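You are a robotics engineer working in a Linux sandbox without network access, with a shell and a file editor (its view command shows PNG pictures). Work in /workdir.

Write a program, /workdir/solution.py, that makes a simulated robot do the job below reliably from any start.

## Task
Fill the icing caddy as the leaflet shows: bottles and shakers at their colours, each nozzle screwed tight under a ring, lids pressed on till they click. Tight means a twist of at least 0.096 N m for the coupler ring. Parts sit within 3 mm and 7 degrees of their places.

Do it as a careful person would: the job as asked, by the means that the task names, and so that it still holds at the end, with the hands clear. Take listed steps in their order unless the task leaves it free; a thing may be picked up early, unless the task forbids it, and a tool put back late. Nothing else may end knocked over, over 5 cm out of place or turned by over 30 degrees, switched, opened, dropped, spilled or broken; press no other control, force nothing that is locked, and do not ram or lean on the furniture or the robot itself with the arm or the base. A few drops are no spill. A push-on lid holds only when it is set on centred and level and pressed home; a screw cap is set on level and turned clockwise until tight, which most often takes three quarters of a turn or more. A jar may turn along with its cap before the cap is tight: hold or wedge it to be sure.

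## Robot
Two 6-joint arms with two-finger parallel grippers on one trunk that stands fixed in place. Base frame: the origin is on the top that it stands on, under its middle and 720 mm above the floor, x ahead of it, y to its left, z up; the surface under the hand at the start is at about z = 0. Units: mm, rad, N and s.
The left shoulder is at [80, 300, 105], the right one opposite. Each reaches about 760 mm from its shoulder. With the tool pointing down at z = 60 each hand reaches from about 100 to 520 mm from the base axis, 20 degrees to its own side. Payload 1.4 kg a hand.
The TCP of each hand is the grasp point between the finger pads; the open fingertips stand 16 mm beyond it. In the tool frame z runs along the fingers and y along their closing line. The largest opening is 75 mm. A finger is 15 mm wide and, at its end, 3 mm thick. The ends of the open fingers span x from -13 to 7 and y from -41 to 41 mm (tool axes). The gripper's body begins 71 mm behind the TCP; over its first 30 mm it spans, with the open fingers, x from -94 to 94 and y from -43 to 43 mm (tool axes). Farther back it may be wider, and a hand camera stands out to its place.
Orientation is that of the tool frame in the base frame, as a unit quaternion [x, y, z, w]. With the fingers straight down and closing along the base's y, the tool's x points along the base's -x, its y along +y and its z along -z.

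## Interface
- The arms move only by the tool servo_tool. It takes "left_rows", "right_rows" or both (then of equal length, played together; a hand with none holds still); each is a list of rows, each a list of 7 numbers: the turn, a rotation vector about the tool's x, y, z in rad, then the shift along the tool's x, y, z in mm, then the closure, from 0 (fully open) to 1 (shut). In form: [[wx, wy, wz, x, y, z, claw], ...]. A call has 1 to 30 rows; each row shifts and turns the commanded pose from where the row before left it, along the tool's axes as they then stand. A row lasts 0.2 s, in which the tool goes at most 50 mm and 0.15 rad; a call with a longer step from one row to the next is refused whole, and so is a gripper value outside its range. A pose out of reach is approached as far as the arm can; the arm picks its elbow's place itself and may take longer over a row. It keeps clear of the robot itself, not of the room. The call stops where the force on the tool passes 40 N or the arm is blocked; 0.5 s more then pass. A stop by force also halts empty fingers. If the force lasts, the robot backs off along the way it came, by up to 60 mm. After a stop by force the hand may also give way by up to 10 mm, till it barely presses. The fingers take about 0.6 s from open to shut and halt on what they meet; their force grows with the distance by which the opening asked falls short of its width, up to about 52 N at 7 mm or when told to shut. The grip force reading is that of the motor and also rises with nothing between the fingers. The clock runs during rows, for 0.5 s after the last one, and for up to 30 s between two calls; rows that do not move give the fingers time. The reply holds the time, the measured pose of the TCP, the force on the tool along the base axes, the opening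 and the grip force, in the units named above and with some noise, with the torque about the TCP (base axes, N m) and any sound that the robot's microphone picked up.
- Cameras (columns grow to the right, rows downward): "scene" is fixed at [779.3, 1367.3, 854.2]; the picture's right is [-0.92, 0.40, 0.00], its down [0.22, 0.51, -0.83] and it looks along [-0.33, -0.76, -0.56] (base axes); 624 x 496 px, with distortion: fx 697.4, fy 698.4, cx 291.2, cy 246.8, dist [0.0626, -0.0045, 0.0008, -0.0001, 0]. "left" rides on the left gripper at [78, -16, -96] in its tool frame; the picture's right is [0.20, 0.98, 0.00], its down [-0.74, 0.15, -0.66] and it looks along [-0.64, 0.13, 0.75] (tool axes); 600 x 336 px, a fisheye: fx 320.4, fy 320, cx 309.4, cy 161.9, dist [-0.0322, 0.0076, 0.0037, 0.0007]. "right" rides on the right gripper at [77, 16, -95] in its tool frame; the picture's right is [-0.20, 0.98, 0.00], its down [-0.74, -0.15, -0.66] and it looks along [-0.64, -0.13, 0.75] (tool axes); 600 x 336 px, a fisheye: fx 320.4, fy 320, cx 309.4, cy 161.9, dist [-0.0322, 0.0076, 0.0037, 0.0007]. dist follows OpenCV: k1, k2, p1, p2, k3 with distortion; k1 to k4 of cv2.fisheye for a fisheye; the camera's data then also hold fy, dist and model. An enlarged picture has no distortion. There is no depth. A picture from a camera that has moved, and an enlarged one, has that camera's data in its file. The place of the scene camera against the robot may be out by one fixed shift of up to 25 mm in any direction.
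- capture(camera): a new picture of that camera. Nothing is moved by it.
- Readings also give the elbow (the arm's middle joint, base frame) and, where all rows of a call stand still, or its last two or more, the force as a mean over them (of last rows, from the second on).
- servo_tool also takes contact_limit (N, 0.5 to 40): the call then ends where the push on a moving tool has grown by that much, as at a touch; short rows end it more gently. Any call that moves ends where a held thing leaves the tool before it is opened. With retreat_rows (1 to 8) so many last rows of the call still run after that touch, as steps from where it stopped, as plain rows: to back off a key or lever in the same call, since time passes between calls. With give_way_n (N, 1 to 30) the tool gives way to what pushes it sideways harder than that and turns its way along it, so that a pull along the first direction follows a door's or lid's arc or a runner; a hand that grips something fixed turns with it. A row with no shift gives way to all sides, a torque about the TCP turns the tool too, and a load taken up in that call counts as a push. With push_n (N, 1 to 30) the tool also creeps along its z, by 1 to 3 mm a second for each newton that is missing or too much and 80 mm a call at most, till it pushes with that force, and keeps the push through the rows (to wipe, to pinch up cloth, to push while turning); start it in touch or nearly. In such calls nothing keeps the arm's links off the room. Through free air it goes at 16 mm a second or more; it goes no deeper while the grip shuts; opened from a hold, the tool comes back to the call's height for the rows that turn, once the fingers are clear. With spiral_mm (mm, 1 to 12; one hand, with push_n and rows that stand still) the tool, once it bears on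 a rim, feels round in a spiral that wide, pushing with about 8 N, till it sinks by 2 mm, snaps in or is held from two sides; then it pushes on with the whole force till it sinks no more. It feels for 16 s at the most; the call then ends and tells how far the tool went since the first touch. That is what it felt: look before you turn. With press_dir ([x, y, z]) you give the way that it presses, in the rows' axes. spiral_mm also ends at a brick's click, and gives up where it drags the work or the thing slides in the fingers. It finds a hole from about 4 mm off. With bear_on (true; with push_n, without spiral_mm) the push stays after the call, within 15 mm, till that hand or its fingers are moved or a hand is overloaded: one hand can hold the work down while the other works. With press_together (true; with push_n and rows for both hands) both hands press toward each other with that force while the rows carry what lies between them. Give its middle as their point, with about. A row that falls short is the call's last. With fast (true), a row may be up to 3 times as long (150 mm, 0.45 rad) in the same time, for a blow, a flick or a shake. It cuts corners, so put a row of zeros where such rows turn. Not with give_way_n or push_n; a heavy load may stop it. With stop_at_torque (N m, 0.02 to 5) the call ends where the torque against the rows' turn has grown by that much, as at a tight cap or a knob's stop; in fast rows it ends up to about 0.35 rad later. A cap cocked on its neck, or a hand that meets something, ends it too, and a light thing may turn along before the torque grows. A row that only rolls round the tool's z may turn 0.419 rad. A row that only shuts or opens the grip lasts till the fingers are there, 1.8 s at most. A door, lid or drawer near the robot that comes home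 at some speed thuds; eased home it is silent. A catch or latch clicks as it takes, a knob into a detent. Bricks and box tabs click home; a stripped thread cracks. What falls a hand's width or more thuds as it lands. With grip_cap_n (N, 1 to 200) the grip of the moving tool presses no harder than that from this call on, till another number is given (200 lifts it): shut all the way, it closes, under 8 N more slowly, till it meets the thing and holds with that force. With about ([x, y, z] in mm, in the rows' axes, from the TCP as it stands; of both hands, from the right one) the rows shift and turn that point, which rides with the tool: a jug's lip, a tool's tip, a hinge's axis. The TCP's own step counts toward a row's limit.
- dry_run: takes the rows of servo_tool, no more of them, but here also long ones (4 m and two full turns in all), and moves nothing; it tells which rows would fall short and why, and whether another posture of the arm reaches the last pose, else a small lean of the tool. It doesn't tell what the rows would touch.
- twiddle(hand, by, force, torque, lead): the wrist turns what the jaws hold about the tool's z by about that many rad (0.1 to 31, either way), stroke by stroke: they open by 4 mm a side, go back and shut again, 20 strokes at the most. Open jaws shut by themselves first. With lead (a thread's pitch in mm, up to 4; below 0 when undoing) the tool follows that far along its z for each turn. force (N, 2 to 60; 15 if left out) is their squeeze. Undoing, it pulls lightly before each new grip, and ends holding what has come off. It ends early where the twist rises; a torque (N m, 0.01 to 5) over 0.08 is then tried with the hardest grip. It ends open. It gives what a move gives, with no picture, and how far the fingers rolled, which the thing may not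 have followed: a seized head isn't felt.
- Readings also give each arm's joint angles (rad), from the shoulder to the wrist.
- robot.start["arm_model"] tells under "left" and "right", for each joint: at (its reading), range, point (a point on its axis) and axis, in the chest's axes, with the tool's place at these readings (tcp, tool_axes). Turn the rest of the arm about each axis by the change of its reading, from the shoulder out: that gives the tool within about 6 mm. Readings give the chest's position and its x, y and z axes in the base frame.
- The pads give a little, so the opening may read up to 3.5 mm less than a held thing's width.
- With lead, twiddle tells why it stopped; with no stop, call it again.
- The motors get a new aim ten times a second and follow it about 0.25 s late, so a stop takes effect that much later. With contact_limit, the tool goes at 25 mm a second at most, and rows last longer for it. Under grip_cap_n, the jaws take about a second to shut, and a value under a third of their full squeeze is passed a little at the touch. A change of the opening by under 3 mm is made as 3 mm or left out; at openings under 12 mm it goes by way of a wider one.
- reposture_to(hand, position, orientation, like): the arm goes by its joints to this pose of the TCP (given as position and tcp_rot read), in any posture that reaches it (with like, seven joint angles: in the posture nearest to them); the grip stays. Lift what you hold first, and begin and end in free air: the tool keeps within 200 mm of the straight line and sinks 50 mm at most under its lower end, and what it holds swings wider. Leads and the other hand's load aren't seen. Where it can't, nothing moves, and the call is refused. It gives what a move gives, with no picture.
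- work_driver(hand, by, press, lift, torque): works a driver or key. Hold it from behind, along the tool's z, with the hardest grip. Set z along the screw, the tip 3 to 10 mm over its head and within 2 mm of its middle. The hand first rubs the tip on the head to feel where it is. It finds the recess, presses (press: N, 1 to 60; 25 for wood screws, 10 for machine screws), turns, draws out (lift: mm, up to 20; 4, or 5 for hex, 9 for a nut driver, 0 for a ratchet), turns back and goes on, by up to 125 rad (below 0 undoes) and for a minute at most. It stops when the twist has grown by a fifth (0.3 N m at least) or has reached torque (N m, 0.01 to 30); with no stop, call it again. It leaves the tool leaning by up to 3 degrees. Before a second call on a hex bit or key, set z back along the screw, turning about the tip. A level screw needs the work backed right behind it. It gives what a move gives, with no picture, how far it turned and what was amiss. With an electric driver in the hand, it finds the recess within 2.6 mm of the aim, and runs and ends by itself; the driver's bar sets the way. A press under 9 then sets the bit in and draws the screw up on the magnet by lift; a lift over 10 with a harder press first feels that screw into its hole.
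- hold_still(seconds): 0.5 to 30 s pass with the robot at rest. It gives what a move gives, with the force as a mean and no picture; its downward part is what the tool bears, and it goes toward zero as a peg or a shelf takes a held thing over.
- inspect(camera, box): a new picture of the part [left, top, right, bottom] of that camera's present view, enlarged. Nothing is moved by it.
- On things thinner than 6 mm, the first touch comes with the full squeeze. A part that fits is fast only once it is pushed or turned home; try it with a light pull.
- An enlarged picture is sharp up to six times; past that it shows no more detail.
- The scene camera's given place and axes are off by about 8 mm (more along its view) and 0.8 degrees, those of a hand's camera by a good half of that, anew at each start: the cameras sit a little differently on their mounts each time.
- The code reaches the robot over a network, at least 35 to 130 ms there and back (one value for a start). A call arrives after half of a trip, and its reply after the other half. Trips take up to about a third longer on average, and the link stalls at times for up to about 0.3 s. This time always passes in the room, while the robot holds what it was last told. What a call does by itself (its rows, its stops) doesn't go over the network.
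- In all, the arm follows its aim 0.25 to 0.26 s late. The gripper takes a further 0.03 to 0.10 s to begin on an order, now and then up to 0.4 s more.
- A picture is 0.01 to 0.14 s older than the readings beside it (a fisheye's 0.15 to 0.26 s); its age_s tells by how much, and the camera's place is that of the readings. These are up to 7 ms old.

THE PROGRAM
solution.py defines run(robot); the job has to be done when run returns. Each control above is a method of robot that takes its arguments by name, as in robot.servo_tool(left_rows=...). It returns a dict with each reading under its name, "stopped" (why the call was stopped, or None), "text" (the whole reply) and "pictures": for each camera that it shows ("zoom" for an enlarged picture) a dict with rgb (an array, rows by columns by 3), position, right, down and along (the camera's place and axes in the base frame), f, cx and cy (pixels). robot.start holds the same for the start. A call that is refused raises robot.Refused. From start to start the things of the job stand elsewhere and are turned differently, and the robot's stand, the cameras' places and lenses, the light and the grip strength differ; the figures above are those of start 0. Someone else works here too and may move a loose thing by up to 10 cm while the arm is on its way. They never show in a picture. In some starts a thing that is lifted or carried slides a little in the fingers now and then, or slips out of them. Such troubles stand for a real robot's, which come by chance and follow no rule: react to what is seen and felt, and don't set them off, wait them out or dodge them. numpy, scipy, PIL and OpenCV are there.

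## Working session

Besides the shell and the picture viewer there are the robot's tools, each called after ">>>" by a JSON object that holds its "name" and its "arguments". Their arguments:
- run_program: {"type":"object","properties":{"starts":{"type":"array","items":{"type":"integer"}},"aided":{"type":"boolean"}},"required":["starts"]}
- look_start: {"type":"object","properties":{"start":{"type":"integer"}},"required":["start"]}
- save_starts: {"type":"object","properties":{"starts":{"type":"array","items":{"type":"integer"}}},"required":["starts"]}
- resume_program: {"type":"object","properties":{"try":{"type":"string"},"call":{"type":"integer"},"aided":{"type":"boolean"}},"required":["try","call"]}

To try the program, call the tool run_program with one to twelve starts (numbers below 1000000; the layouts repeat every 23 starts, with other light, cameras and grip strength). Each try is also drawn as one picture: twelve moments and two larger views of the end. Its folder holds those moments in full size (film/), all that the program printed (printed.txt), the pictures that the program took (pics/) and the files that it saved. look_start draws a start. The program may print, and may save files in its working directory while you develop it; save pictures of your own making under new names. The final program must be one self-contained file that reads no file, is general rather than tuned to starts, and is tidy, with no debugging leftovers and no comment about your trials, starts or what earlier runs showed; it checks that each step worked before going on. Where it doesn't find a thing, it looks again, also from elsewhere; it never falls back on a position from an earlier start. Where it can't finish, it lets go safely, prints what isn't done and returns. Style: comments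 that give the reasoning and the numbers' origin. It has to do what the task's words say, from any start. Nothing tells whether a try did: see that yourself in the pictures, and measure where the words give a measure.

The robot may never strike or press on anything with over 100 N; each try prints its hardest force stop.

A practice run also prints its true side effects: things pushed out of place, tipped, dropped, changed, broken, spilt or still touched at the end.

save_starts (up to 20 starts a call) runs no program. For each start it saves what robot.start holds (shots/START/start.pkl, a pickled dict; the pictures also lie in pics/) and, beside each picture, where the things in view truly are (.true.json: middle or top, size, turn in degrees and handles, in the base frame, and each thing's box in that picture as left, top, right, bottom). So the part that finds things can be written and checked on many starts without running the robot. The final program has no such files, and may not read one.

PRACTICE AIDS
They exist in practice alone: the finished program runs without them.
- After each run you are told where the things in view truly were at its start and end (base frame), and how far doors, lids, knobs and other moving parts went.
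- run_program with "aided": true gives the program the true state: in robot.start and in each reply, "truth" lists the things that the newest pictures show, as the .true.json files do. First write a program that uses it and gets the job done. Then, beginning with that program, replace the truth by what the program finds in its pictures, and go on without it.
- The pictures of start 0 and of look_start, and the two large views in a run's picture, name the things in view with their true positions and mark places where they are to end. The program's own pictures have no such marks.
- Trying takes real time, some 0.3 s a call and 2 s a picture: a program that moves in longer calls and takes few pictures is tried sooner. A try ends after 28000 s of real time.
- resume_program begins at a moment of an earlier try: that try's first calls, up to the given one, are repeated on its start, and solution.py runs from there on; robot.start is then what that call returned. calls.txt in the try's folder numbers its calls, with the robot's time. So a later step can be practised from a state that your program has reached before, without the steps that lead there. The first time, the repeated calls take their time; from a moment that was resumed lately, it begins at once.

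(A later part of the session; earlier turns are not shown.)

```bash
cd /workdir; wc -l src/*.py; ls runs | tail -15; cat tools/L.sh
```

```text
   139 src/a_geometry.py
   221 src/b_shapes.py
    45 src/bb_kinds.py
   221 src/c_vision.py
   212 src/d_arm.py
   193 src/e_world.py
   106 src/ee_room.py
   113 src/ef_pilot.py
   313 src/f_eyes.py
   139 src/g_plan.py
   477 src/h_job.py
    12 src/i_run.py
  2191 total
032_start2
032_start6
032_start7
033_start47
033_start49
033_start51
033_start54
033_start55
033_start57
033_start58
033_start59
033_start60
033_start61
033_start64
033_start67
#!/bin/bash
# L.sh RUN from to [filter-out]
awk -v a=$2 -v b=$3 '$1>=a && $1<=b' /workdir/runs/$1/log.txt | grep -v -E "${4:-ZZZ}|0.00 0.00 rot" | sed -E 's/ +/ /g; s/\[ /[/g; s/, /,/g' | cut -c1-${W:-140}
```

```bash
cd /workdir; cat src/d_arm.py
```

```text
# ---------------------------------------------------------------------------------------------
# The arm: its links, and moves that allow for the friction of its joints
# ---------------------------------------------------------------------------------------------
def tool_pose(reply, side):
    return pose(Rotation.from_quat(reply[side + "_tcp_rot"]).as_matrix(), reply[side + "_position"])


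class Chain:
    """An arm's links, as robot.start["arm_model"] gives them. Joints: swing, shoulder, elbow,
    wrist pitch, wrist yaw and roll, counted alike on both arms. Arrays of poses are taken too."""

    SHOULDER, UPPER, FORE, WRIST = 20.0, 264.03, 252.22, 74.02
    CROOK = 0.24  # the forearm's line lies off the elbow's zero by this angle
    TCP = np.array([44.0, 0.0, 166.28])  # from the wrist's centre, so off the roll axis
    LOW = np.array([-2.5, -1.535, CROOK + 0.2, -1.535, -1.535, -2.059])
    HIGH = np.array([2.5, 2.059, 3.054, 1.535, 1.535, 2.059])

    def __init__(self, side):
        self.base = np.array([60.0, 300.0 if side == "left" else -300.0, 105.0])
        self.tilt = np.eye(3)  # of the whole arm

    def links(self, q):
        """The shoulder, the elbow, the wrist's two joints, and the tool's pose."""
        q = np.moveaxis(q, -1, 0)
        swing, pitch = self.tilt @ about(2, q[0]), q[1] + q[2] + q[3]
        points = [self.base + self.SHOULDER * swing[..., 0]]
        for length, angle in ((self.UPPER, q[1]), (self.FORE, q[1] + q[2] - self.CROOK),
                              (self.WRIST, pitch)):
            points.append(points[-1] + length * (swing @ about(1, angle))[..., 2])
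        R = swing @ about(1, pitch) @ about(0, q[4]) @ about(2, q[5])
        return *points, pose(R, points[-1] + R @ self.TCP)

    def tool(self, q):
        return self.links(q)[-1]

    def joints(self, T):
        """The joint angles of a tool pose; not a number where it lies too far off."""
        wrist = (T[..., :3, 3] - T[..., :3, :3] @ self.TCP - self.base) @ self.tilt
        swing = np.arctan2(wrist[..., 1], wrist[..., 0])
        M = about(2, -swing) @ self.tilt.T @ T[..., :3, :3]
        pitch = np.arctan2(M[..., 0, 2], M[..., 2, 2]) % (2 * np.pi)
        out = norm(wrist[..., :2]) - self.SHOULDER - self.WRIST * np.sin(pitch)
        shoulder, elbow = self.fold(out, wrist[..., 2] - self.WRIST * np.cos(pitch))
        return np.stack([swing, shoulder, elbow, pitch - shoulder - elbow,
                         -np.arcsin(np.clip(M[..., 1, 2], -1, 1)),
                         np.arctan2(M[..., 1, 0], M[..., 1, 1])], -1)

    def fold(self, out, up):
        """The shoulder's and elbow's angles that bring the forearm's end so far from the shoulder."""
        cosine = (out ** 2 + up ** 2 - self.UPPER ** 2 - self.FORE ** 2) / (2 * self.UPPER * self.FORE)
        bend = np.arccos(np.where(np.abs(cosine) < 1, cosine, np.nan))
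        offset = np.arctan2(self.FORE * np.sin(bend), self.UPPER + self.FORE * np.cos(bend))
        return np.arctan2(out, up) - offset, bend + self.CROOK

    def raised(self, q, lift, outward):
        """Postures with the wrist moved up and outward. The hand keeps its pitch while it can."""
        swing, shoulder, elbow, pitch, yaw, roll = np.moveaxis(q, -1, 0)
        fore, pitch = shoulder + elbow - self.CROOK, shoulder + elbow + pitch
        up = self.UPPER * np.cos(shoulder) + self.FORE * np.cos(fore) + lift
        out = self.UPPER * np.sin(shoulder) + self.FORE * np.sin(fore) + outward
        farthest = np.sqrt(np.maximum((self.UPPER + self.FORE - 0.5) ** 2 - up ** 2, 0))
        shoulder, elbow = self.fold(np.minimum(out, farthest), up)
        pitch = np.minimum(pitch - shoulder - elbow, np.maximum(q[..., 3], self.HIGH[3] - 0.04))
        return np.stack(np.broadcast_arrays(swing, shoulder, elbow, pitch, yaw, roll), -1)

    def leeway(self, q):
        """The least angle from a joint to its stop; negative where there is no such posture."""
        return np.nan_to_num(np.minimum(q - self.LOW, self.HIGH - q).min(-1), nan=-1.0)

    def axes(self, q):
        """Each joint's axis, and a point on it."""
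        shoulder, elbow, pitch, yaw, T = self.links(q)
        across = self.tilt @ heading(q[0] + np.pi / 2)
        axes = [self.tilt @ UP, across, across, across, np.cross(across, unit(yaw - pitch)), T[:3, 2]]
        return np.array(axes), np.array([self.base, shoulder, elbow, pitch, yaw, yaw])

    def motion(self, q):
        """The tool's step for a turn of each joint, as columns."""
        axes, points = self.axes(q)
        return np.r_[axes.T, np.cross(axes, self.tool(q)[:3, 3] - points).T]

    def load(self, q):
        """Gravity's torque (N m) on each joint, from a rough guess at the links' masses."""
        axes, points = self.axes(q)
        masses = ((1, 1.5, points[1:3].mean(0)), (2, 1.0, points[2:4].mean(0)), (3, 0.9, points[4]),
                  (5, 0.5, apply(self.tool(q), [-40, 0, -95])))
        return sum((np.arange(6) <= last) * (np.cross(at - points, -9.81e-3 * kg * UP) * axes).sum(1)
                   for last, kg, at in masses)


class Arm:
    """Moves an arm so that its readings come to the joint angles asked.

    Friction holds a joint until the command leads it by a lag of 10 to 20 mrad, which is 4 to
    8 mm at the tool. So the command is led by that lag, the way that the joint is to move. The
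    lag, and an offset that is alike both ways, are learnt from where each move ends.
    """

    OPEN = 75.0
    STRIDE, TURN = 48.0, 0.145  # just under the most that a row may shift and turn
    BACKLASH = np.array([0.3, 0.3, 0.3, 0.5, 0.5, 1.2]) * DEG  # travel that takes up the play
    STIFFNESS = np.array([80, 80, 80, 10, 10, 10])  # N m per rad, from the force readings

    def __init__(self, robot, side):
        self.robot, self.side, self.chain = robot, side, Chain(side)
        self.closure, self.play, self.on_move = 0.0, np.zeros(6), None
        self.lag, self.offset = np.array([7, 14, 17, 19, 15, 15]) * 1e-3, np.zeros(6)
        self.q, self.clicks = None, 0
        self.read(robot.start)
        self.command, self.adrift = self.tool, False

    def read(self, reply, passed=()):
        """Take in a reply; passed holds joint angles that the arm went through on its way."""
        self.reply = reply
        self.clicks += any(sound in str(reply.get("heard")) for sound in ("snap", "click"))
        self.opening = reply[self.side + "_opening"]
        self.tool = tool_pose(reply, self.side)
        q, play = self.chain.joints(self.tool), self.play
        steps = np.diff([q if self.q is None else self.q, *passed, q], axis=0)
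        for step in steps:
            self.play = np.clip(self.play + 2 * step / self.BACKLASH, -1, 1)
        self.q = q
        if self.on_move:
            self.on_move(np.abs(steps).sum(), np.abs(self.play - play))

    def row(self, step, closure):
        """A step of the command, in the tool's own axes."""
        back = self.command[:3, :3].T
        return np.r_[back @ step[:3], back @ step[3:], closure].tolist()

    def clear_of_itself(self, q, opening):
        """Whether the robot lets the arm take this posture so near its own body."""
        row = self.row(step_between(self.command, self.chain.tool(q)), 1 - opening / self.OPEN)
        return "no clear posture" not in self.robot.dry_run(**{self.side + "_rows": [row]})["text"]

    def send(self, commands, passed=(), **options):
        """Command these joint angles row by row. False if the robot stopped short."""
        rows = []
        if self.adrift:
            self.take_over()
        for T in self.chain.tool(np.clip(commands, self.chain.LOW + 0.004, self.chain.HIGH - 0.004)):
            step = step_between(self.command, T)
            count = int(max(norm(step[3:]) / self.STRIDE, norm(step[:3]) / self.TURN)) + 1
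            for _ in range(count):
                rows.append(self.row(step / count, self.closure))
                self.command = stepped(self.command, step / count)
        for i in range(0, len(rows), 30):
            reply = self.robot.servo_tool(**{self.side + "_rows": rows[i:i + 30]}, **options)
            if reply["stopped"]:
                break
        self.read(reply, () if reply["stopped"] else passed)
        self.adrift |= bool(reply["stopped"])
        return not reply["stopped"]

    def take_over(self):
        """Rows count from the robot's last command. Once the robot has moved by itself that is
        not known, so it is set anew, to where the tool stands."""
        self.command = self.tool
        with contextlib.suppress(self.robot.Refused):
            self.read(self.robot.reposture_to(
                hand=self.side, position=self.tool[:3, 3].tolist(),
                orientation=Rotation.from_matrix(self.tool[:3, :3]).as_quat().tolist(),
                like=self.reply[self.side + "_joint angles"]))
            self.adrift = False

    def timed(self, path, pace):
        """Joint angles a row apart along a path, easing in and out; pace is a share of full speed."""
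        path = np.concatenate([np.linspace(a, b, 6, endpoint=False) for a, b in zip(path, path[1:])]
                              + [path[-1:]])
        T = self.chain.tool(path)
        turns = Rotation.from_matrix(T[1:, :3, :3] @ T[:-1, :3, :3].transpose(0, 2, 1)).magnitude()
        rows = np.maximum(norm(np.diff(T[:, :3, 3], axis=0)) / self.STRIDE, turns / self.TURN)
        rows = np.r_[0, np.cumsum(rows + 1e-9)] / (0.92 * pace)
        k = np.arange(int(rows[-1]) + 3)
        speed = np.minimum(np.minimum((k + 1) / 2, (k[::-1] + 0.5) / 3), 1)
        at = np.cumsum(speed) / speed.sum() * rows[-1]
        return np.stack([np.interp(at, rows, joint) for joint in path.T], 1)

    def follow(self, *legs, learn=True, **options):
        """Go along legs, each a path of joint angles and a pace, with a halt after each."""
        here, rows = self.q, []
        for path, pace in legs:
            rows.append(self.timed(np.vstack([here, path]), pace))
            here = rows[-1][-1]
        ways = []
        for start, leg in zip([self.q] + [leg[-1] for leg in rows], rows):
            # A joint that has next to no way to go is left in the middle of its friction.
            ways.append(np.sign(np.diff(np.vstack([start, leg]), axis=0))
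                        * (np.ptp(np.vstack([start, leg]), axis=0) > 1e-3))
        rows, ways = np.vstack(rows), np.vstack(ways)
        commands = rows + self.offset + self.lag * ways
        # The soft arm sways on for about a second, and for two with its elbow nearly straight.
        rest = [commands[-1]] * (8 if here[2] < 0.9 else 3)
        arrived = self.send(np.vstack([commands, *rest]), rows[:-1], **options)
        miss = step_between(self.tool, self.chain.tool(here))
        if arrived and learn and (norm(miss[3:]) > 25 or norm(miss[:3]) > 0.12):  # twice friction's lag
            arrived, self.adrift = False, True
        if arrived and learn:
            short = np.clip(here - self.q, -0.02, 0.02) * np.abs(ways[-1])
            self.offset += 0.4 * short
            self.lag = np.clip(self.lag + 0.15 * short * ways[-1], 0.002, 0.03)
        return arrived

    def push(self, force):
        """Command each joint as far past where it stands as it takes to exert this force (N)."""
        turn = self.chain.motion(self.q)[3:].T @ force / 1000 / self.STIFFNESS
        return self.send([self.q + self.offset + turn] * 3)

    def grip(self, closure, **options):
        self.closure = closure
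        row = {self.side + "_rows": [[0.0] * 6 + [float(closure)]]}
        self.read(self.robot.servo_tool(**row, **options))
```

```bash
cd /workdir; cat src/h_job.py
```

```text
# ---------------------------------------------------------------------------------------------
# The job
# ---------------------------------------------------------------------------------------------
class Place:
    """Where a part is set on: at a point of the caddy, or of the part in the first of the places
    that it needs filled.

    entry is how far above that seat the part could catch on a rim, clear how far above it the
    part passes over everything there, and sink how much farther it is screwed or pressed down.
    """

    def __init__(self, name, kind, needs, at, entry, clear=0.0, sink=0.0, label=None):
        self.name, self.kind, self.needs, self.at = name, kind, needs, at
        self.entry, self.clear, self.sink, self.label = entry, max(entry, clear), sink, label
        self.part, self.done, self.attempts = None, False, 0

    def support(self, world):
        return self.needs[0].part if self.needs else world.caddy

    def seat(self, world):
        return world.pose(self.support(world)) @ pose(p=self.at)

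    def stack(self, world):
        """The things that show where the place is, from the bottom up. The caddy lies too far
        under a bottle's neck to be in a close picture of it."""
        return [world.caddy] * (self.kind not in (NOZZLES, RINGS)) + [p.part for p in self.needs]

    def surroundings(self, world):
        """Points round the place, enough for a picture to show the stack."""
        middle = apply(self.seat(world), UP * self.entry)
        if self.kind in (NOZZLES, RINGS):
            return circle(25, middle, 8)[0]
        return circle(45, np.r_[middle[:2], MAT.height + CADDY.height], 8)[0]

    def filled(self):
        """Whether the part is where it is to end, by the task's 3 mm and 7 degrees."""
        return norm(self.part.local[:3, 3] - self.at + UP * self.sink) < 3 and lean(self.part.local) < 7 * DEG


def leaflet():
    """The places, step by step as the leaflet has them. The heights follow from the parts'
    shapes; those at which a ring meets its thread and a lid its catch were measured."""
    depth = CADDY.height - CADDY.floor
    bottles = [Place(f"{colour} bottle", BOTTLES, [], at - UP * depth, depth, label=i)
               for i, (colour, at) in enumerate(zip(("pink", "blue", "green", "orange"), CADDY.squares))]
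    shakers = [Place(f"{colour} shaker", SHAKERS, [], at - UP * depth, depth, label=i)
               for i, (colour, at) in enumerate(zip(("red", "purple", "brown"), CADDY.rounds), 4)]
    nozzles = [Place(f"nozzle of the {b.name}", NOZZLES, [b], UP * 78, 8) for b in bottles]
    rings = [Place(f"ring of the {b.name}", RINGS, [b, nozzle], UP * 75.5, 8, clear=34.5, sink=7)
             for b, nozzle in zip(bottles, nozzles)]
    lids = [Place(f"lid of the {s.name}", LIDS, [s], UP * 45.5, 6.5, sink=1) for s in shakers]
    return [bottles, nozzles, rings, shakers, lids]


class Hand:
    """What the hand does with a part."""

    SQUEEZE = 25  # N: holds any part well, and is half of what the fingers can do
    TWIST = 0.15  # N m: the 0.096 asked for, and a margin for the friction in the reading
    RING_GRIP = 32  # N: the pads slip on a ring at about 0.008 N m for each newton
    THREAD = 2.3  # mm a turn: a ring sinks by 7 mm in three turns

    def __init__(self, eyes, planner):
        self.eyes, self.planner, self.pilot = eyes, planner, eyes.pilot
        self.world, self.arm = eyes.world, eyes.world.arm
        self.band = None  # by which the last part was taken

    def find_again(self, thing, *others, also=()):
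        """Look at a part that the hand has come to; someone may have moved it meanwhile."""
        if all(self.eyes.look(*others, thing, also=also)[-1] is False for _ in range(2)):
            if not thing.parent:
                self.world.lose(thing)
            raise Trouble(f"a {thing.kind.name} is no longer where it was")

    def line_up(self, thing, wanted, depth, *others, also=()):
        """Check that the fingertips stand at a part as wanted() has it, and mend that. The pads
        are 12 mm wide, so 2 mm aside do no harm; depth is how much too low they may be. A part
        that stands can well be gripped a little higher."""
        world, tips = self.world, UP * Gripper.TIP
        height = 3 if lean(world.pose(thing)) < 0.7 else 1.5
        for patience in (1, 1, 1.3, 1.7):
            world.loosen(thing, spread(0, 0, 0.5, 0.7))
            self.find_again(thing, *others, also=also)
            miss = apply(world.pose(world.hand), tips) - apply(wanted(), tips)
            log("pickmiss", step_between(wanted(), world.pose(world.hand)))
            if norm(miss[:2]) < 2.2 * patience and -depth < miss[2] / patience < height:
                return
            self.pilot.settle(wanted(), 5)
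        raise Trouble(f"the fingers cannot be brought to a {thing.kind.name}")

    def approach(self, thing, tool, opening, rise):
        """Come down on a part from so high above, to a tool pose planned for where it was seen."""
        world, pilot, planned = self.world, self.pilot, self.world.pose(thing)

        def wanted():
            T = world.pose(thing)
            if thing.kind is not BOTTLES:  # a round part's spin means nothing
                T = pose(turn_onto(planned[:3, 2], T[:3, 2]) @ planned[:3, :3], T[:3, 3])
            return T @ inverse(planned) @ tool

        pilot.travel(pilot.reach(shifted(tool, UP * rise)), opening)
        if not thing.parent:
            world.loosen(thing, spread(0, 2, 2, 0))
        self.find_again(thing)
        pilot.straight(shifted(wanted(), UP * (rise - 12)), 0.3)
        pilot.straight(wanted(), 0.2)
        self.line_up(thing, wanted, 1.5)

    def pick(self, thing, band, tool):
        world, arm = self.world, self.arm
        self.band = band
        self.approach(thing, tool, band.opening, self.rise_over(thing, tool))
        arm.grip(1.0, grip_cap_n=self.SQUEEZE)
        log("grip", arm.reply)
        if abs(arm.opening - band.width) > 5:
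            self.let_go()
            world.lose(thing)
            raise Trouble(f"the fingers missed a {thing.kind.name}")
        # The pads centre the part between them and turn it square to them.
        held = world.relative(thing, world.hand)[0]
        pad = apply(inverse(held), UP * (Gripper.TIP - 5))[2] * UP
        R = turn_onto(held[:3, 2], unit(held[:3, 2] * [1, 0, 1])) @ held[:3, :3]
        if len(band.tools[0]) == 4:
            R = R @ about(2, wrap(bearing(R[1]), np.pi / 2))
        world.put(thing, pose(R, apply(held, pad) * [1, 0, 1] - R @ pad),
                  np.diag(np.square([0.6 * DEG, 2 * DEG, 1 * DEG, 1.2, 0.3, 1.0])), world.hand)
        world.held = thing
        self.pilot.rise(20, 0.25)
        with contextlib.suppress(Trouble):  # a nozzle may be as dark as the fingers; it is seen later
            self.check_hold()

    def check_hold(self, *others, also=()):
        """See how the part sits in the fingers; it may have slid along the pads, pivoted or spun.
        Tells what the same picture shows of the other things."""
        thing = self.world.held
        across = np.array([0, 1, 0])
        pivot = 2 * DEG * np.r_[across, np.cross(across, thing.local[:3, 3] - UP * (Gripper.TIP - 5))]
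        play = (in_axes(spread(spin=3), thing.local[:3, :3]) + np.outer(pivot, pivot)
                + np.diag(np.square([0.3 * DEG, 0, 0, 1, 0.05, 1])))
        for slid in (0.3, 3, 6):
            self.world.loosen(thing, slid ** 2 * play)
            held, *seen = self.eyes.look(thing, *others, also=also)
            if held:
                return seen
        raise Trouble(f"the {thing.kind.name} is not to be seen in the fingers")

    def open(self):
        self.arm.grip(1 - self.band.opening / Arm.OPEN)

    def let_go(self):
        """Ease the push, and open."""
        self.arm.push(UP * 0)
        self.world.held = None
        self.open()

    def rise_over(self, thing, tool):
        """How far a tool has to rise for its fingertips to be well clear of a part."""
        top = apply(self.world.pose(thing), thing.shape.skin)[:, 2].max()
        return max(top + 15 - apply(tool, UP * Gripper.TIP)[2], 28)

    def set_down(self, T):
        """Set the held part down on the mat, in a pose like T."""
        world, pilot, thing = self.world, self.pilot, self.world.held
        T = self.planner.delivery(thing, T, self.band, 0)
        pilot.travel(pilot.reach(shifted(T, UP * 22) @ inverse(thing.local)))
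        with contextlib.suppress(Trouble):
            self.check_hold()
        pilot.straight(shifted(T, UP * 6) @ inverse(thing.local), 0.2)
        pilot.straight(shifted(T, UP * -2.5) @ inverse(thing.local), 0.1, learn=False)
        T, rise = world.pose(thing), self.rise_over(thing, world.pose(world.hand))
        log("down", T)
        world.put(thing, *world.resting(thing.kind, righted(T) if lean(T) < 0.7 else T, 4))
        self.let_go()
        pilot.rise(rise)
        if self.eyes.look(thing) != [True]:
            world.lose(thing)

    def put_aside(self, *planned):
        """Set the held part down as planned, else wherever that can be done, if need be just as
        it is held."""
        thing = self.world.held
        poses = [T for T, _ in self.planner.halts(thing)]
        for T in [*planned, *poses] + [self.planner.as_held(thing, T) for T in poses[::len(poses) // 3]]:
            if self.world.held:
                with contextlib.suppress(Trouble):
                    self.set_down(T)
        if self.world.held:
            raise Trouble(f"the {thing.kind.name} cannot be put down")

    def insert(self, place):
        """Bring the held part over its place, and lower it in; gives its spin there. Chamfers
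        and the soft arm forgive about 2 mm; the last look has to show it well within that."""
        world, pilot, thing, aim = self.world, self.pilot, self.world.held, np.zeros(3)

        def tool(height):
            return shifted(place.seat(world), aim + UP * height) @ spin @ inverse(thing.local)

        def miss():
            return step_between(place.seat(world) @ spin, world.pose(thing))

        def look(*needed):
            """One thing of the stack shows where the place is; none that is needed may be gone."""
            world.loosen(place.support(world), spread(0.2 * bool(place.needs), 0.1, 0.2, 0))
            stack = place.stack(world)
            seen = dict(zip(stack, self.check_hold(*stack, also=[place.surroundings(world)])))
            if not any(seen.values()) or any(seen[need.part] is False for need in needed):
                raise Trouble(f"the place of the {place.name} is not as it should be")

        if place.kind not in (NOZZLES, RINGS):  # so that it does not pivot where it meets a rim
            self.arm.grip(1.0, grip_cap_n=200)
        for attempt in range(3):
            spin = inverse(place.seat(world)) @ self.planner.delivery(
                thing, place.seat(world), self.band, place.entry + 3)
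            pilot.travel(pilot.reach(tool(place.clear + 16)))
            look(*place.needs)
            if place.clear > place.entry:
                pilot.straight(tool(place.clear + 3), 0.2)
                pilot.straight(tool(place.entry + 14), 0.15)
            for near_enough in (1, 1, 1.2, 1.4, 1.6):
                pilot.settle(tool(place.entry + 5), 5)
                look()
                log("hover", miss())
                if norm(miss()[3:5] - aim[:2]) < near_enough:
                    break
            pilot.straight(tool(-4), 0.08, learn=False)
            self.check_hold()
            log("pushed", miss(), self.arm.reply)
            if miss()[5] < 3.2:
                return spin
            # The side that caught is raised. A cap has to go toward it, a peg away from it.
            raised = np.cross(UP, miss()[:3])
            aim += unit(raised) * min(norm(raised) / (3 * DEG), 1) * (1.5 if place.needs else -1.5)
            if attempt:  # it may be the hand that meets something, so it is turned next time
                self.planner.failed.append(tool(0))
            pilot.rise(place.clear + 16 - miss()[5], 0.2)
            self.check_hold()
        raise Trouble(f"the {place.name} does not go in")

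    def press(self, clicks):
        """Press down harder and harder till there is a click more than so many. The task gives
        30 N at most; the joints' friction takes a few."""
        for force in (14, 19, 23, 27, 33):
            if self.arm.clicks == clicks:
                self.arm.push(-UP * force)
                log("reply", self.arm.reply)
        return self.arm.clicks > clicks

    def screw(self, place):
        """Turn a ring that is on its thread, stroke by stroke, till the twist is there twice
        running. The robot's own twiddle opens the jaws too wide for the nozzles next to it."""
        world, pilot, ring, stops, turned = self.world, self.pilot, place.part, 0, 0.0
        grasp = self.band.tools[0, 0]

        def tool(turn):
            """The hand straight over the ring, turned so far clockwise."""
            return pose(world.pose(ring.parent)[:3, :3] @ about(2, -turn), world.pose(ring)[:3, 3]) @ grasp

        def turn_now():
            """The hand's present turn, counted as the stroke's are."""
            turn = bearing(grasp[:3, 0]) - bearing(world.relative(world.hand, ring.parent)[0][:3, 0])
            expected = first + pilot.here()[5] - pilot.reach(tool(first))[5]
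            return expected + wrap(turn - expected)

        def arc(start, end):
            return np.linspace(start, end, int(abs(end - start) / 0.15) + 2)[1:]

        while stops < 2 and turned < 2 * place.sink / self.THREAD * 2 * np.pi:
            first, last = self.planner.stroke(ring, tool)
            pilot.straight(tool(turn_now()), 0.2)
            pilot.along([tool(turn) for turn in arc(turn_now(), first)], 0.9)
            self.line_up(ring, lambda: tool(first), 2.5, ring.parent, also=[place.surroundings(world)])
            log("ring", ring.local[:3, 3], first, last - first)
            self.arm.grip(1.0, grip_cap_n=self.RING_GRIP)
            if ring.local[2, 3] > place.at[2] - 1:  # the thread takes only under a push
                self.arm.push(-UP * 10)
                self.arm.push(UP * 0)
            start = turn_now()
            pilot.along([shifted(tool(turn), -UP * (turn - start) / (2 * np.pi) * self.THREAD)
                         for turn in arc(start, last)], 0.8, learn=False, stop_at_torque=self.TWIST)
            reply, rolled = self.arm.reply, turn_now() - start
            turned += max(rolled, 0.5)
            log("reply", reply)
            log("rolled", rolled, turned)
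            self.open()
            sunk = min(rolled / (2 * np.pi) * self.THREAD, ring.local[2, 3] - place.at[2] + place.sink)
            world.put(ring, shifted(ring.local, -UP * sunk), spread(1, 1, 0.5, 1), ring.parent)
            world.loosen(ring.parent, spread(0.7, 1, 0.4, 0))
            stops = (stops * (rolled < 0.4) + 1) * bool(reply["stopped"])
        return stops == 2

    def fit(self, place):
        """Put the held part in its place and make it fast."""
        world, thing, clicks = self.world, self.world.held, self.arm.clicks
        spin = self.insert(place)
        fast = place.kind is not LIDS or self.press(clicks)
        world.put(thing, pose(p=place.at) @ spin, spread(1.5, 2, 0.8, 1.5), place.support(world))
        place.part = thing
        self.let_go()
        self.leave(place, self.screw(place) if place.kind is RINGS else fast)

    def fasten(self, place):
        """Come back to a ring that is not tight, or press a lid on with the shut fingertips."""
        thing, clicks, self.band = place.part, self.arm.clicks, place.kind.bands[0]
        _, tools, costs = self.planner.grasps(thing, self.world.pose(thing), held=True)[0]
        tool = tools[costs.argmin()]
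        if place.kind is RINGS:
            self.approach(thing, tool, self.band.opening, 50)
            self.leave(place, self.screw(place))
        else:
            top = apply(self.world.pose(thing), UP * (LID.height + 2))
            self.approach(thing, shifted(tool, top - apply(tool, UP * Gripper.TIP)), 0, 25)
            self.leave(place, self.press(clicks))

    def leave(self, place, fast):
        """Rise from a part that was put in its place, and see how it sits."""
        world, thing = self.world, place.part
        self.pilot.rise(self.rise_over(thing, world.pose(world.hand)) + place.clear - place.entry)
        seen = self.eyes.look(*place.stack(world), thing, also=[place.surroundings(world)])
        log("placed", seen, step_between(pose(p=place.at - UP * place.sink), thing.local))
        if not seen[-1]:
            world.loosen(thing, spread(4, 0, 1.5, 3))
        if not (seen[-1] and place.filled() or self.eyes.confirm(thing)):
            world.lose(thing)
            raise Trouble(f"the {place.name} did not stay in its place")
        place.done = fast and place.filled()
        if not place.filled() and place.kind is not RINGS:  # it will be taken and set in again
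            world.put(thing, world.pose(thing), spread(2, 2, 2, 2))
            place.part = None
        if not place.done:
            raise Trouble(f"the {place.name} does not sit right")


class Job:
    ATTEMPTS = 8  # moves for one place; a part that lies badly takes three without any mishap

    def __init__(self, robot):
        scene = robot.start["pictures"]["scene"]
        eye, along = np.array(scene["position"]), np.array(scene["along"])
        middle = eye - along * eye[2] / along[2]  # the scene camera is aimed at the work
        self.arm = Arm(robot, "left" if middle[1] > 0 else "right")
        self.world = World(self.arm, robot.start)
        self.room = Room(self.world, robot.start)
        self.pilot = Pilot(self.world, self.room)
        self.eyes, self.planner = Eyes(robot, self.pilot), Planner(self.pilot)
        self.hand = Hand(self.eyes, self.planner)
        self.steps = leaflet()
        self.places = sum(self.steps, [])

    def lookouts(self):
        """Points of the table all round the arm, those ahead of the robot first."""
        base = self.arm.chain.base * [1, 1, 0]
        return [base + 340 * heading(b * DEG) for b in (-25, 0, -55, 30, 60, -85)]

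    def begin(self):
        self.arm.follow(([[self.arm.q[0], -0.15, 1.5, 1.4, 0, 0]], 1))  # straight up and back
        self.eyes.look_at_fingers()
        self.eyes.find_caddy(self.lookouts())
        self.room.unknown = 110
        self.eyes.search(KINDS)
        self.room.unknown = 0

    def open_places(self):
        """The places that can be worked on, of the earliest step that has any."""
        for place in self.places:
            if place.part not in self.world.things or not place.part.parent:
                place.part, place.done = None, False
        for step in self.steps:
            places = [place for place in step if not place.done and place.attempts < self.ATTEMPTS
                      and all(need.done for need in place.needs)]
            if places:
                return places
        return []

    def pairs(self, places):
        """The loose parts that could go to these places, each with its place."""
        parts = self.world.loose(places[0].kind)
        if places[0].label is None:
            return [(part, places[0]) for part in parts]
        empty = [place for place in self.places if place.kind is places[0].kind and not place.part]
        apart = [norm(part.colour - self.eyes.labels[place.label]) for part in parts for place in empty]
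        log("colours", np.round(apart, 2).tolist())
        matches = zip(*linear_sum_assignment(np.reshape(apart, (len(parts), len(empty))) ** 2))
        return [(parts[i], empty[j]) for i, j in matches if empty[j] in places]

    def choose(self, pairs):
        """The easiest next move for one of these parts; None if there is none. Near the robot's
        own body a grasp with 5 mm to spare is sought first."""
        plans = []
        for halting, most, margins in ((False, 2 * Planner.HALT, [5]), (True, np.inf, [5, 0])):
            plans += [(*plan, *pair) for pair in pairs for plan in self.planner.plans(*pair, halting)]
            plans.sort(key=lambda plan: plan[0])
            for margin, (cost, *plan) in itertools.product(margins, plans[:50]):
                band, tool, _, part, _ = plan
                if cost < most and all(self.pilot.allowed(shifted(tool, UP * rise), band.opening, margin)
                                       for rise in (0, self.hand.rise_over(part, tool))):
                    log("plan", cost, plan)
                    return plan
        return None

    def advance(self, places):
        """Move one part on: into its place, to where it can be taken better, or fast."""
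        world, kind = self.world, places[0].kind
        for place in places:
            if place.part:
                place.attempts += 2
                return self.hand.fasten(place)
        if world.lost is not None or not self.pairs(places):
            near, world.lost = world.lost, None
            self.eyes.search([kind], near)
        pairs = self.pairs(places)
        in_the_way = [(other, place) for part, place in pairs for other in world.loose()
                      if other.kind is not kind and norm(world.middle(other) - world.middle(part)) < 120]
        plan = self.choose(pairs) or self.choose(in_the_way)
        if not plan:
            for place in places:
                place.attempts += self.ATTEMPTS / 2
            for part in world.loose(kind):  # they may be wrongly seen, so they are sought anew
                world.lose(part)
            raise Trouble(f"no {kind.name} is to be found within reach")
        band, tool, halt, part, place = plan
        place.attempts += 1
        self.planner.failed.append(tool)
        self.hand.pick(part, band, tool)
        self.planner.failed.pop()
        if halt is None:
            self.hand.fit(place)
        else:
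            self.hand.put_aside(halt)

    def get_clear(self):
        """Rise from whatever the hand is at, and put down what it holds."""
        with contextlib.suppress(Trouble):
            if not self.world.held and self.hand.band and 10 < self.arm.opening < self.hand.band.width + 3:
                self.hand.let_go()
            self.pilot.rise(45)
        if self.world.held:
            self.hand.put_aside()

    def check_caddy(self):
        """See that the caddy is where it was, and all that was put in is still there."""
        world, eyes, caddy = self.world, self.eyes, self.world.caddy
        world.loosen(caddy, spread(0, 1.5, 4, 0))
        self.pilot.lookout(caddy.local[:3, 3], 380)
        view = View(eyes.picture(apply(caddy.local, CADDY.border[0]), 0.08))
        if not eyes.refit(view, caddy):
            eyes.find_caddy([caddy.local[:3, 3], *self.lookouts()])
            view = View(eyes.picture(apply(caddy.local, CADDY.border[0]), 0.08))
        parts = [place.part for place in self.places if place.part in world.things]
        for part in [part for part in parts if eyes.refit(view, part, 0.3) is False]:
            if part in world.things and not eyes.confirm(part):
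                print(f"a {part.kind.name} has left its place")
                world.lose(part)

    def work(self):
        """Go on while there is a place to work on. After any trouble, and at the end, the
        caddy is looked over."""
        while places := self.open_places():
            log("checkpoint")
            try:
                self.advance(places)
                if not self.open_places():
                    self.check_caddy()
            except Exception as trouble:  # a refused call or a failed fit is got over likewise
                print(trouble)
                log("TROUBLE", trouble)
                self.get_clear()
                self.check_caddy()

    def finish(self):
        """Leave the hand empty, high and clear of everything."""
        if self.world.held:  # it could not be carried off, so it is lowered till it rests
            self.pilot.straight(self.planner.as_held(self.world.held, self.world.pose(self.world.held))
                                @ inverse(self.world.held.local), 0.1, learn=False, contact_limit=12)
            self.hand.let_go()
            self.pilot.rise(60)
        if self.world.caddy:
            self.pilot.lookout(self.world.caddy.local[:3, 3], 380)
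```

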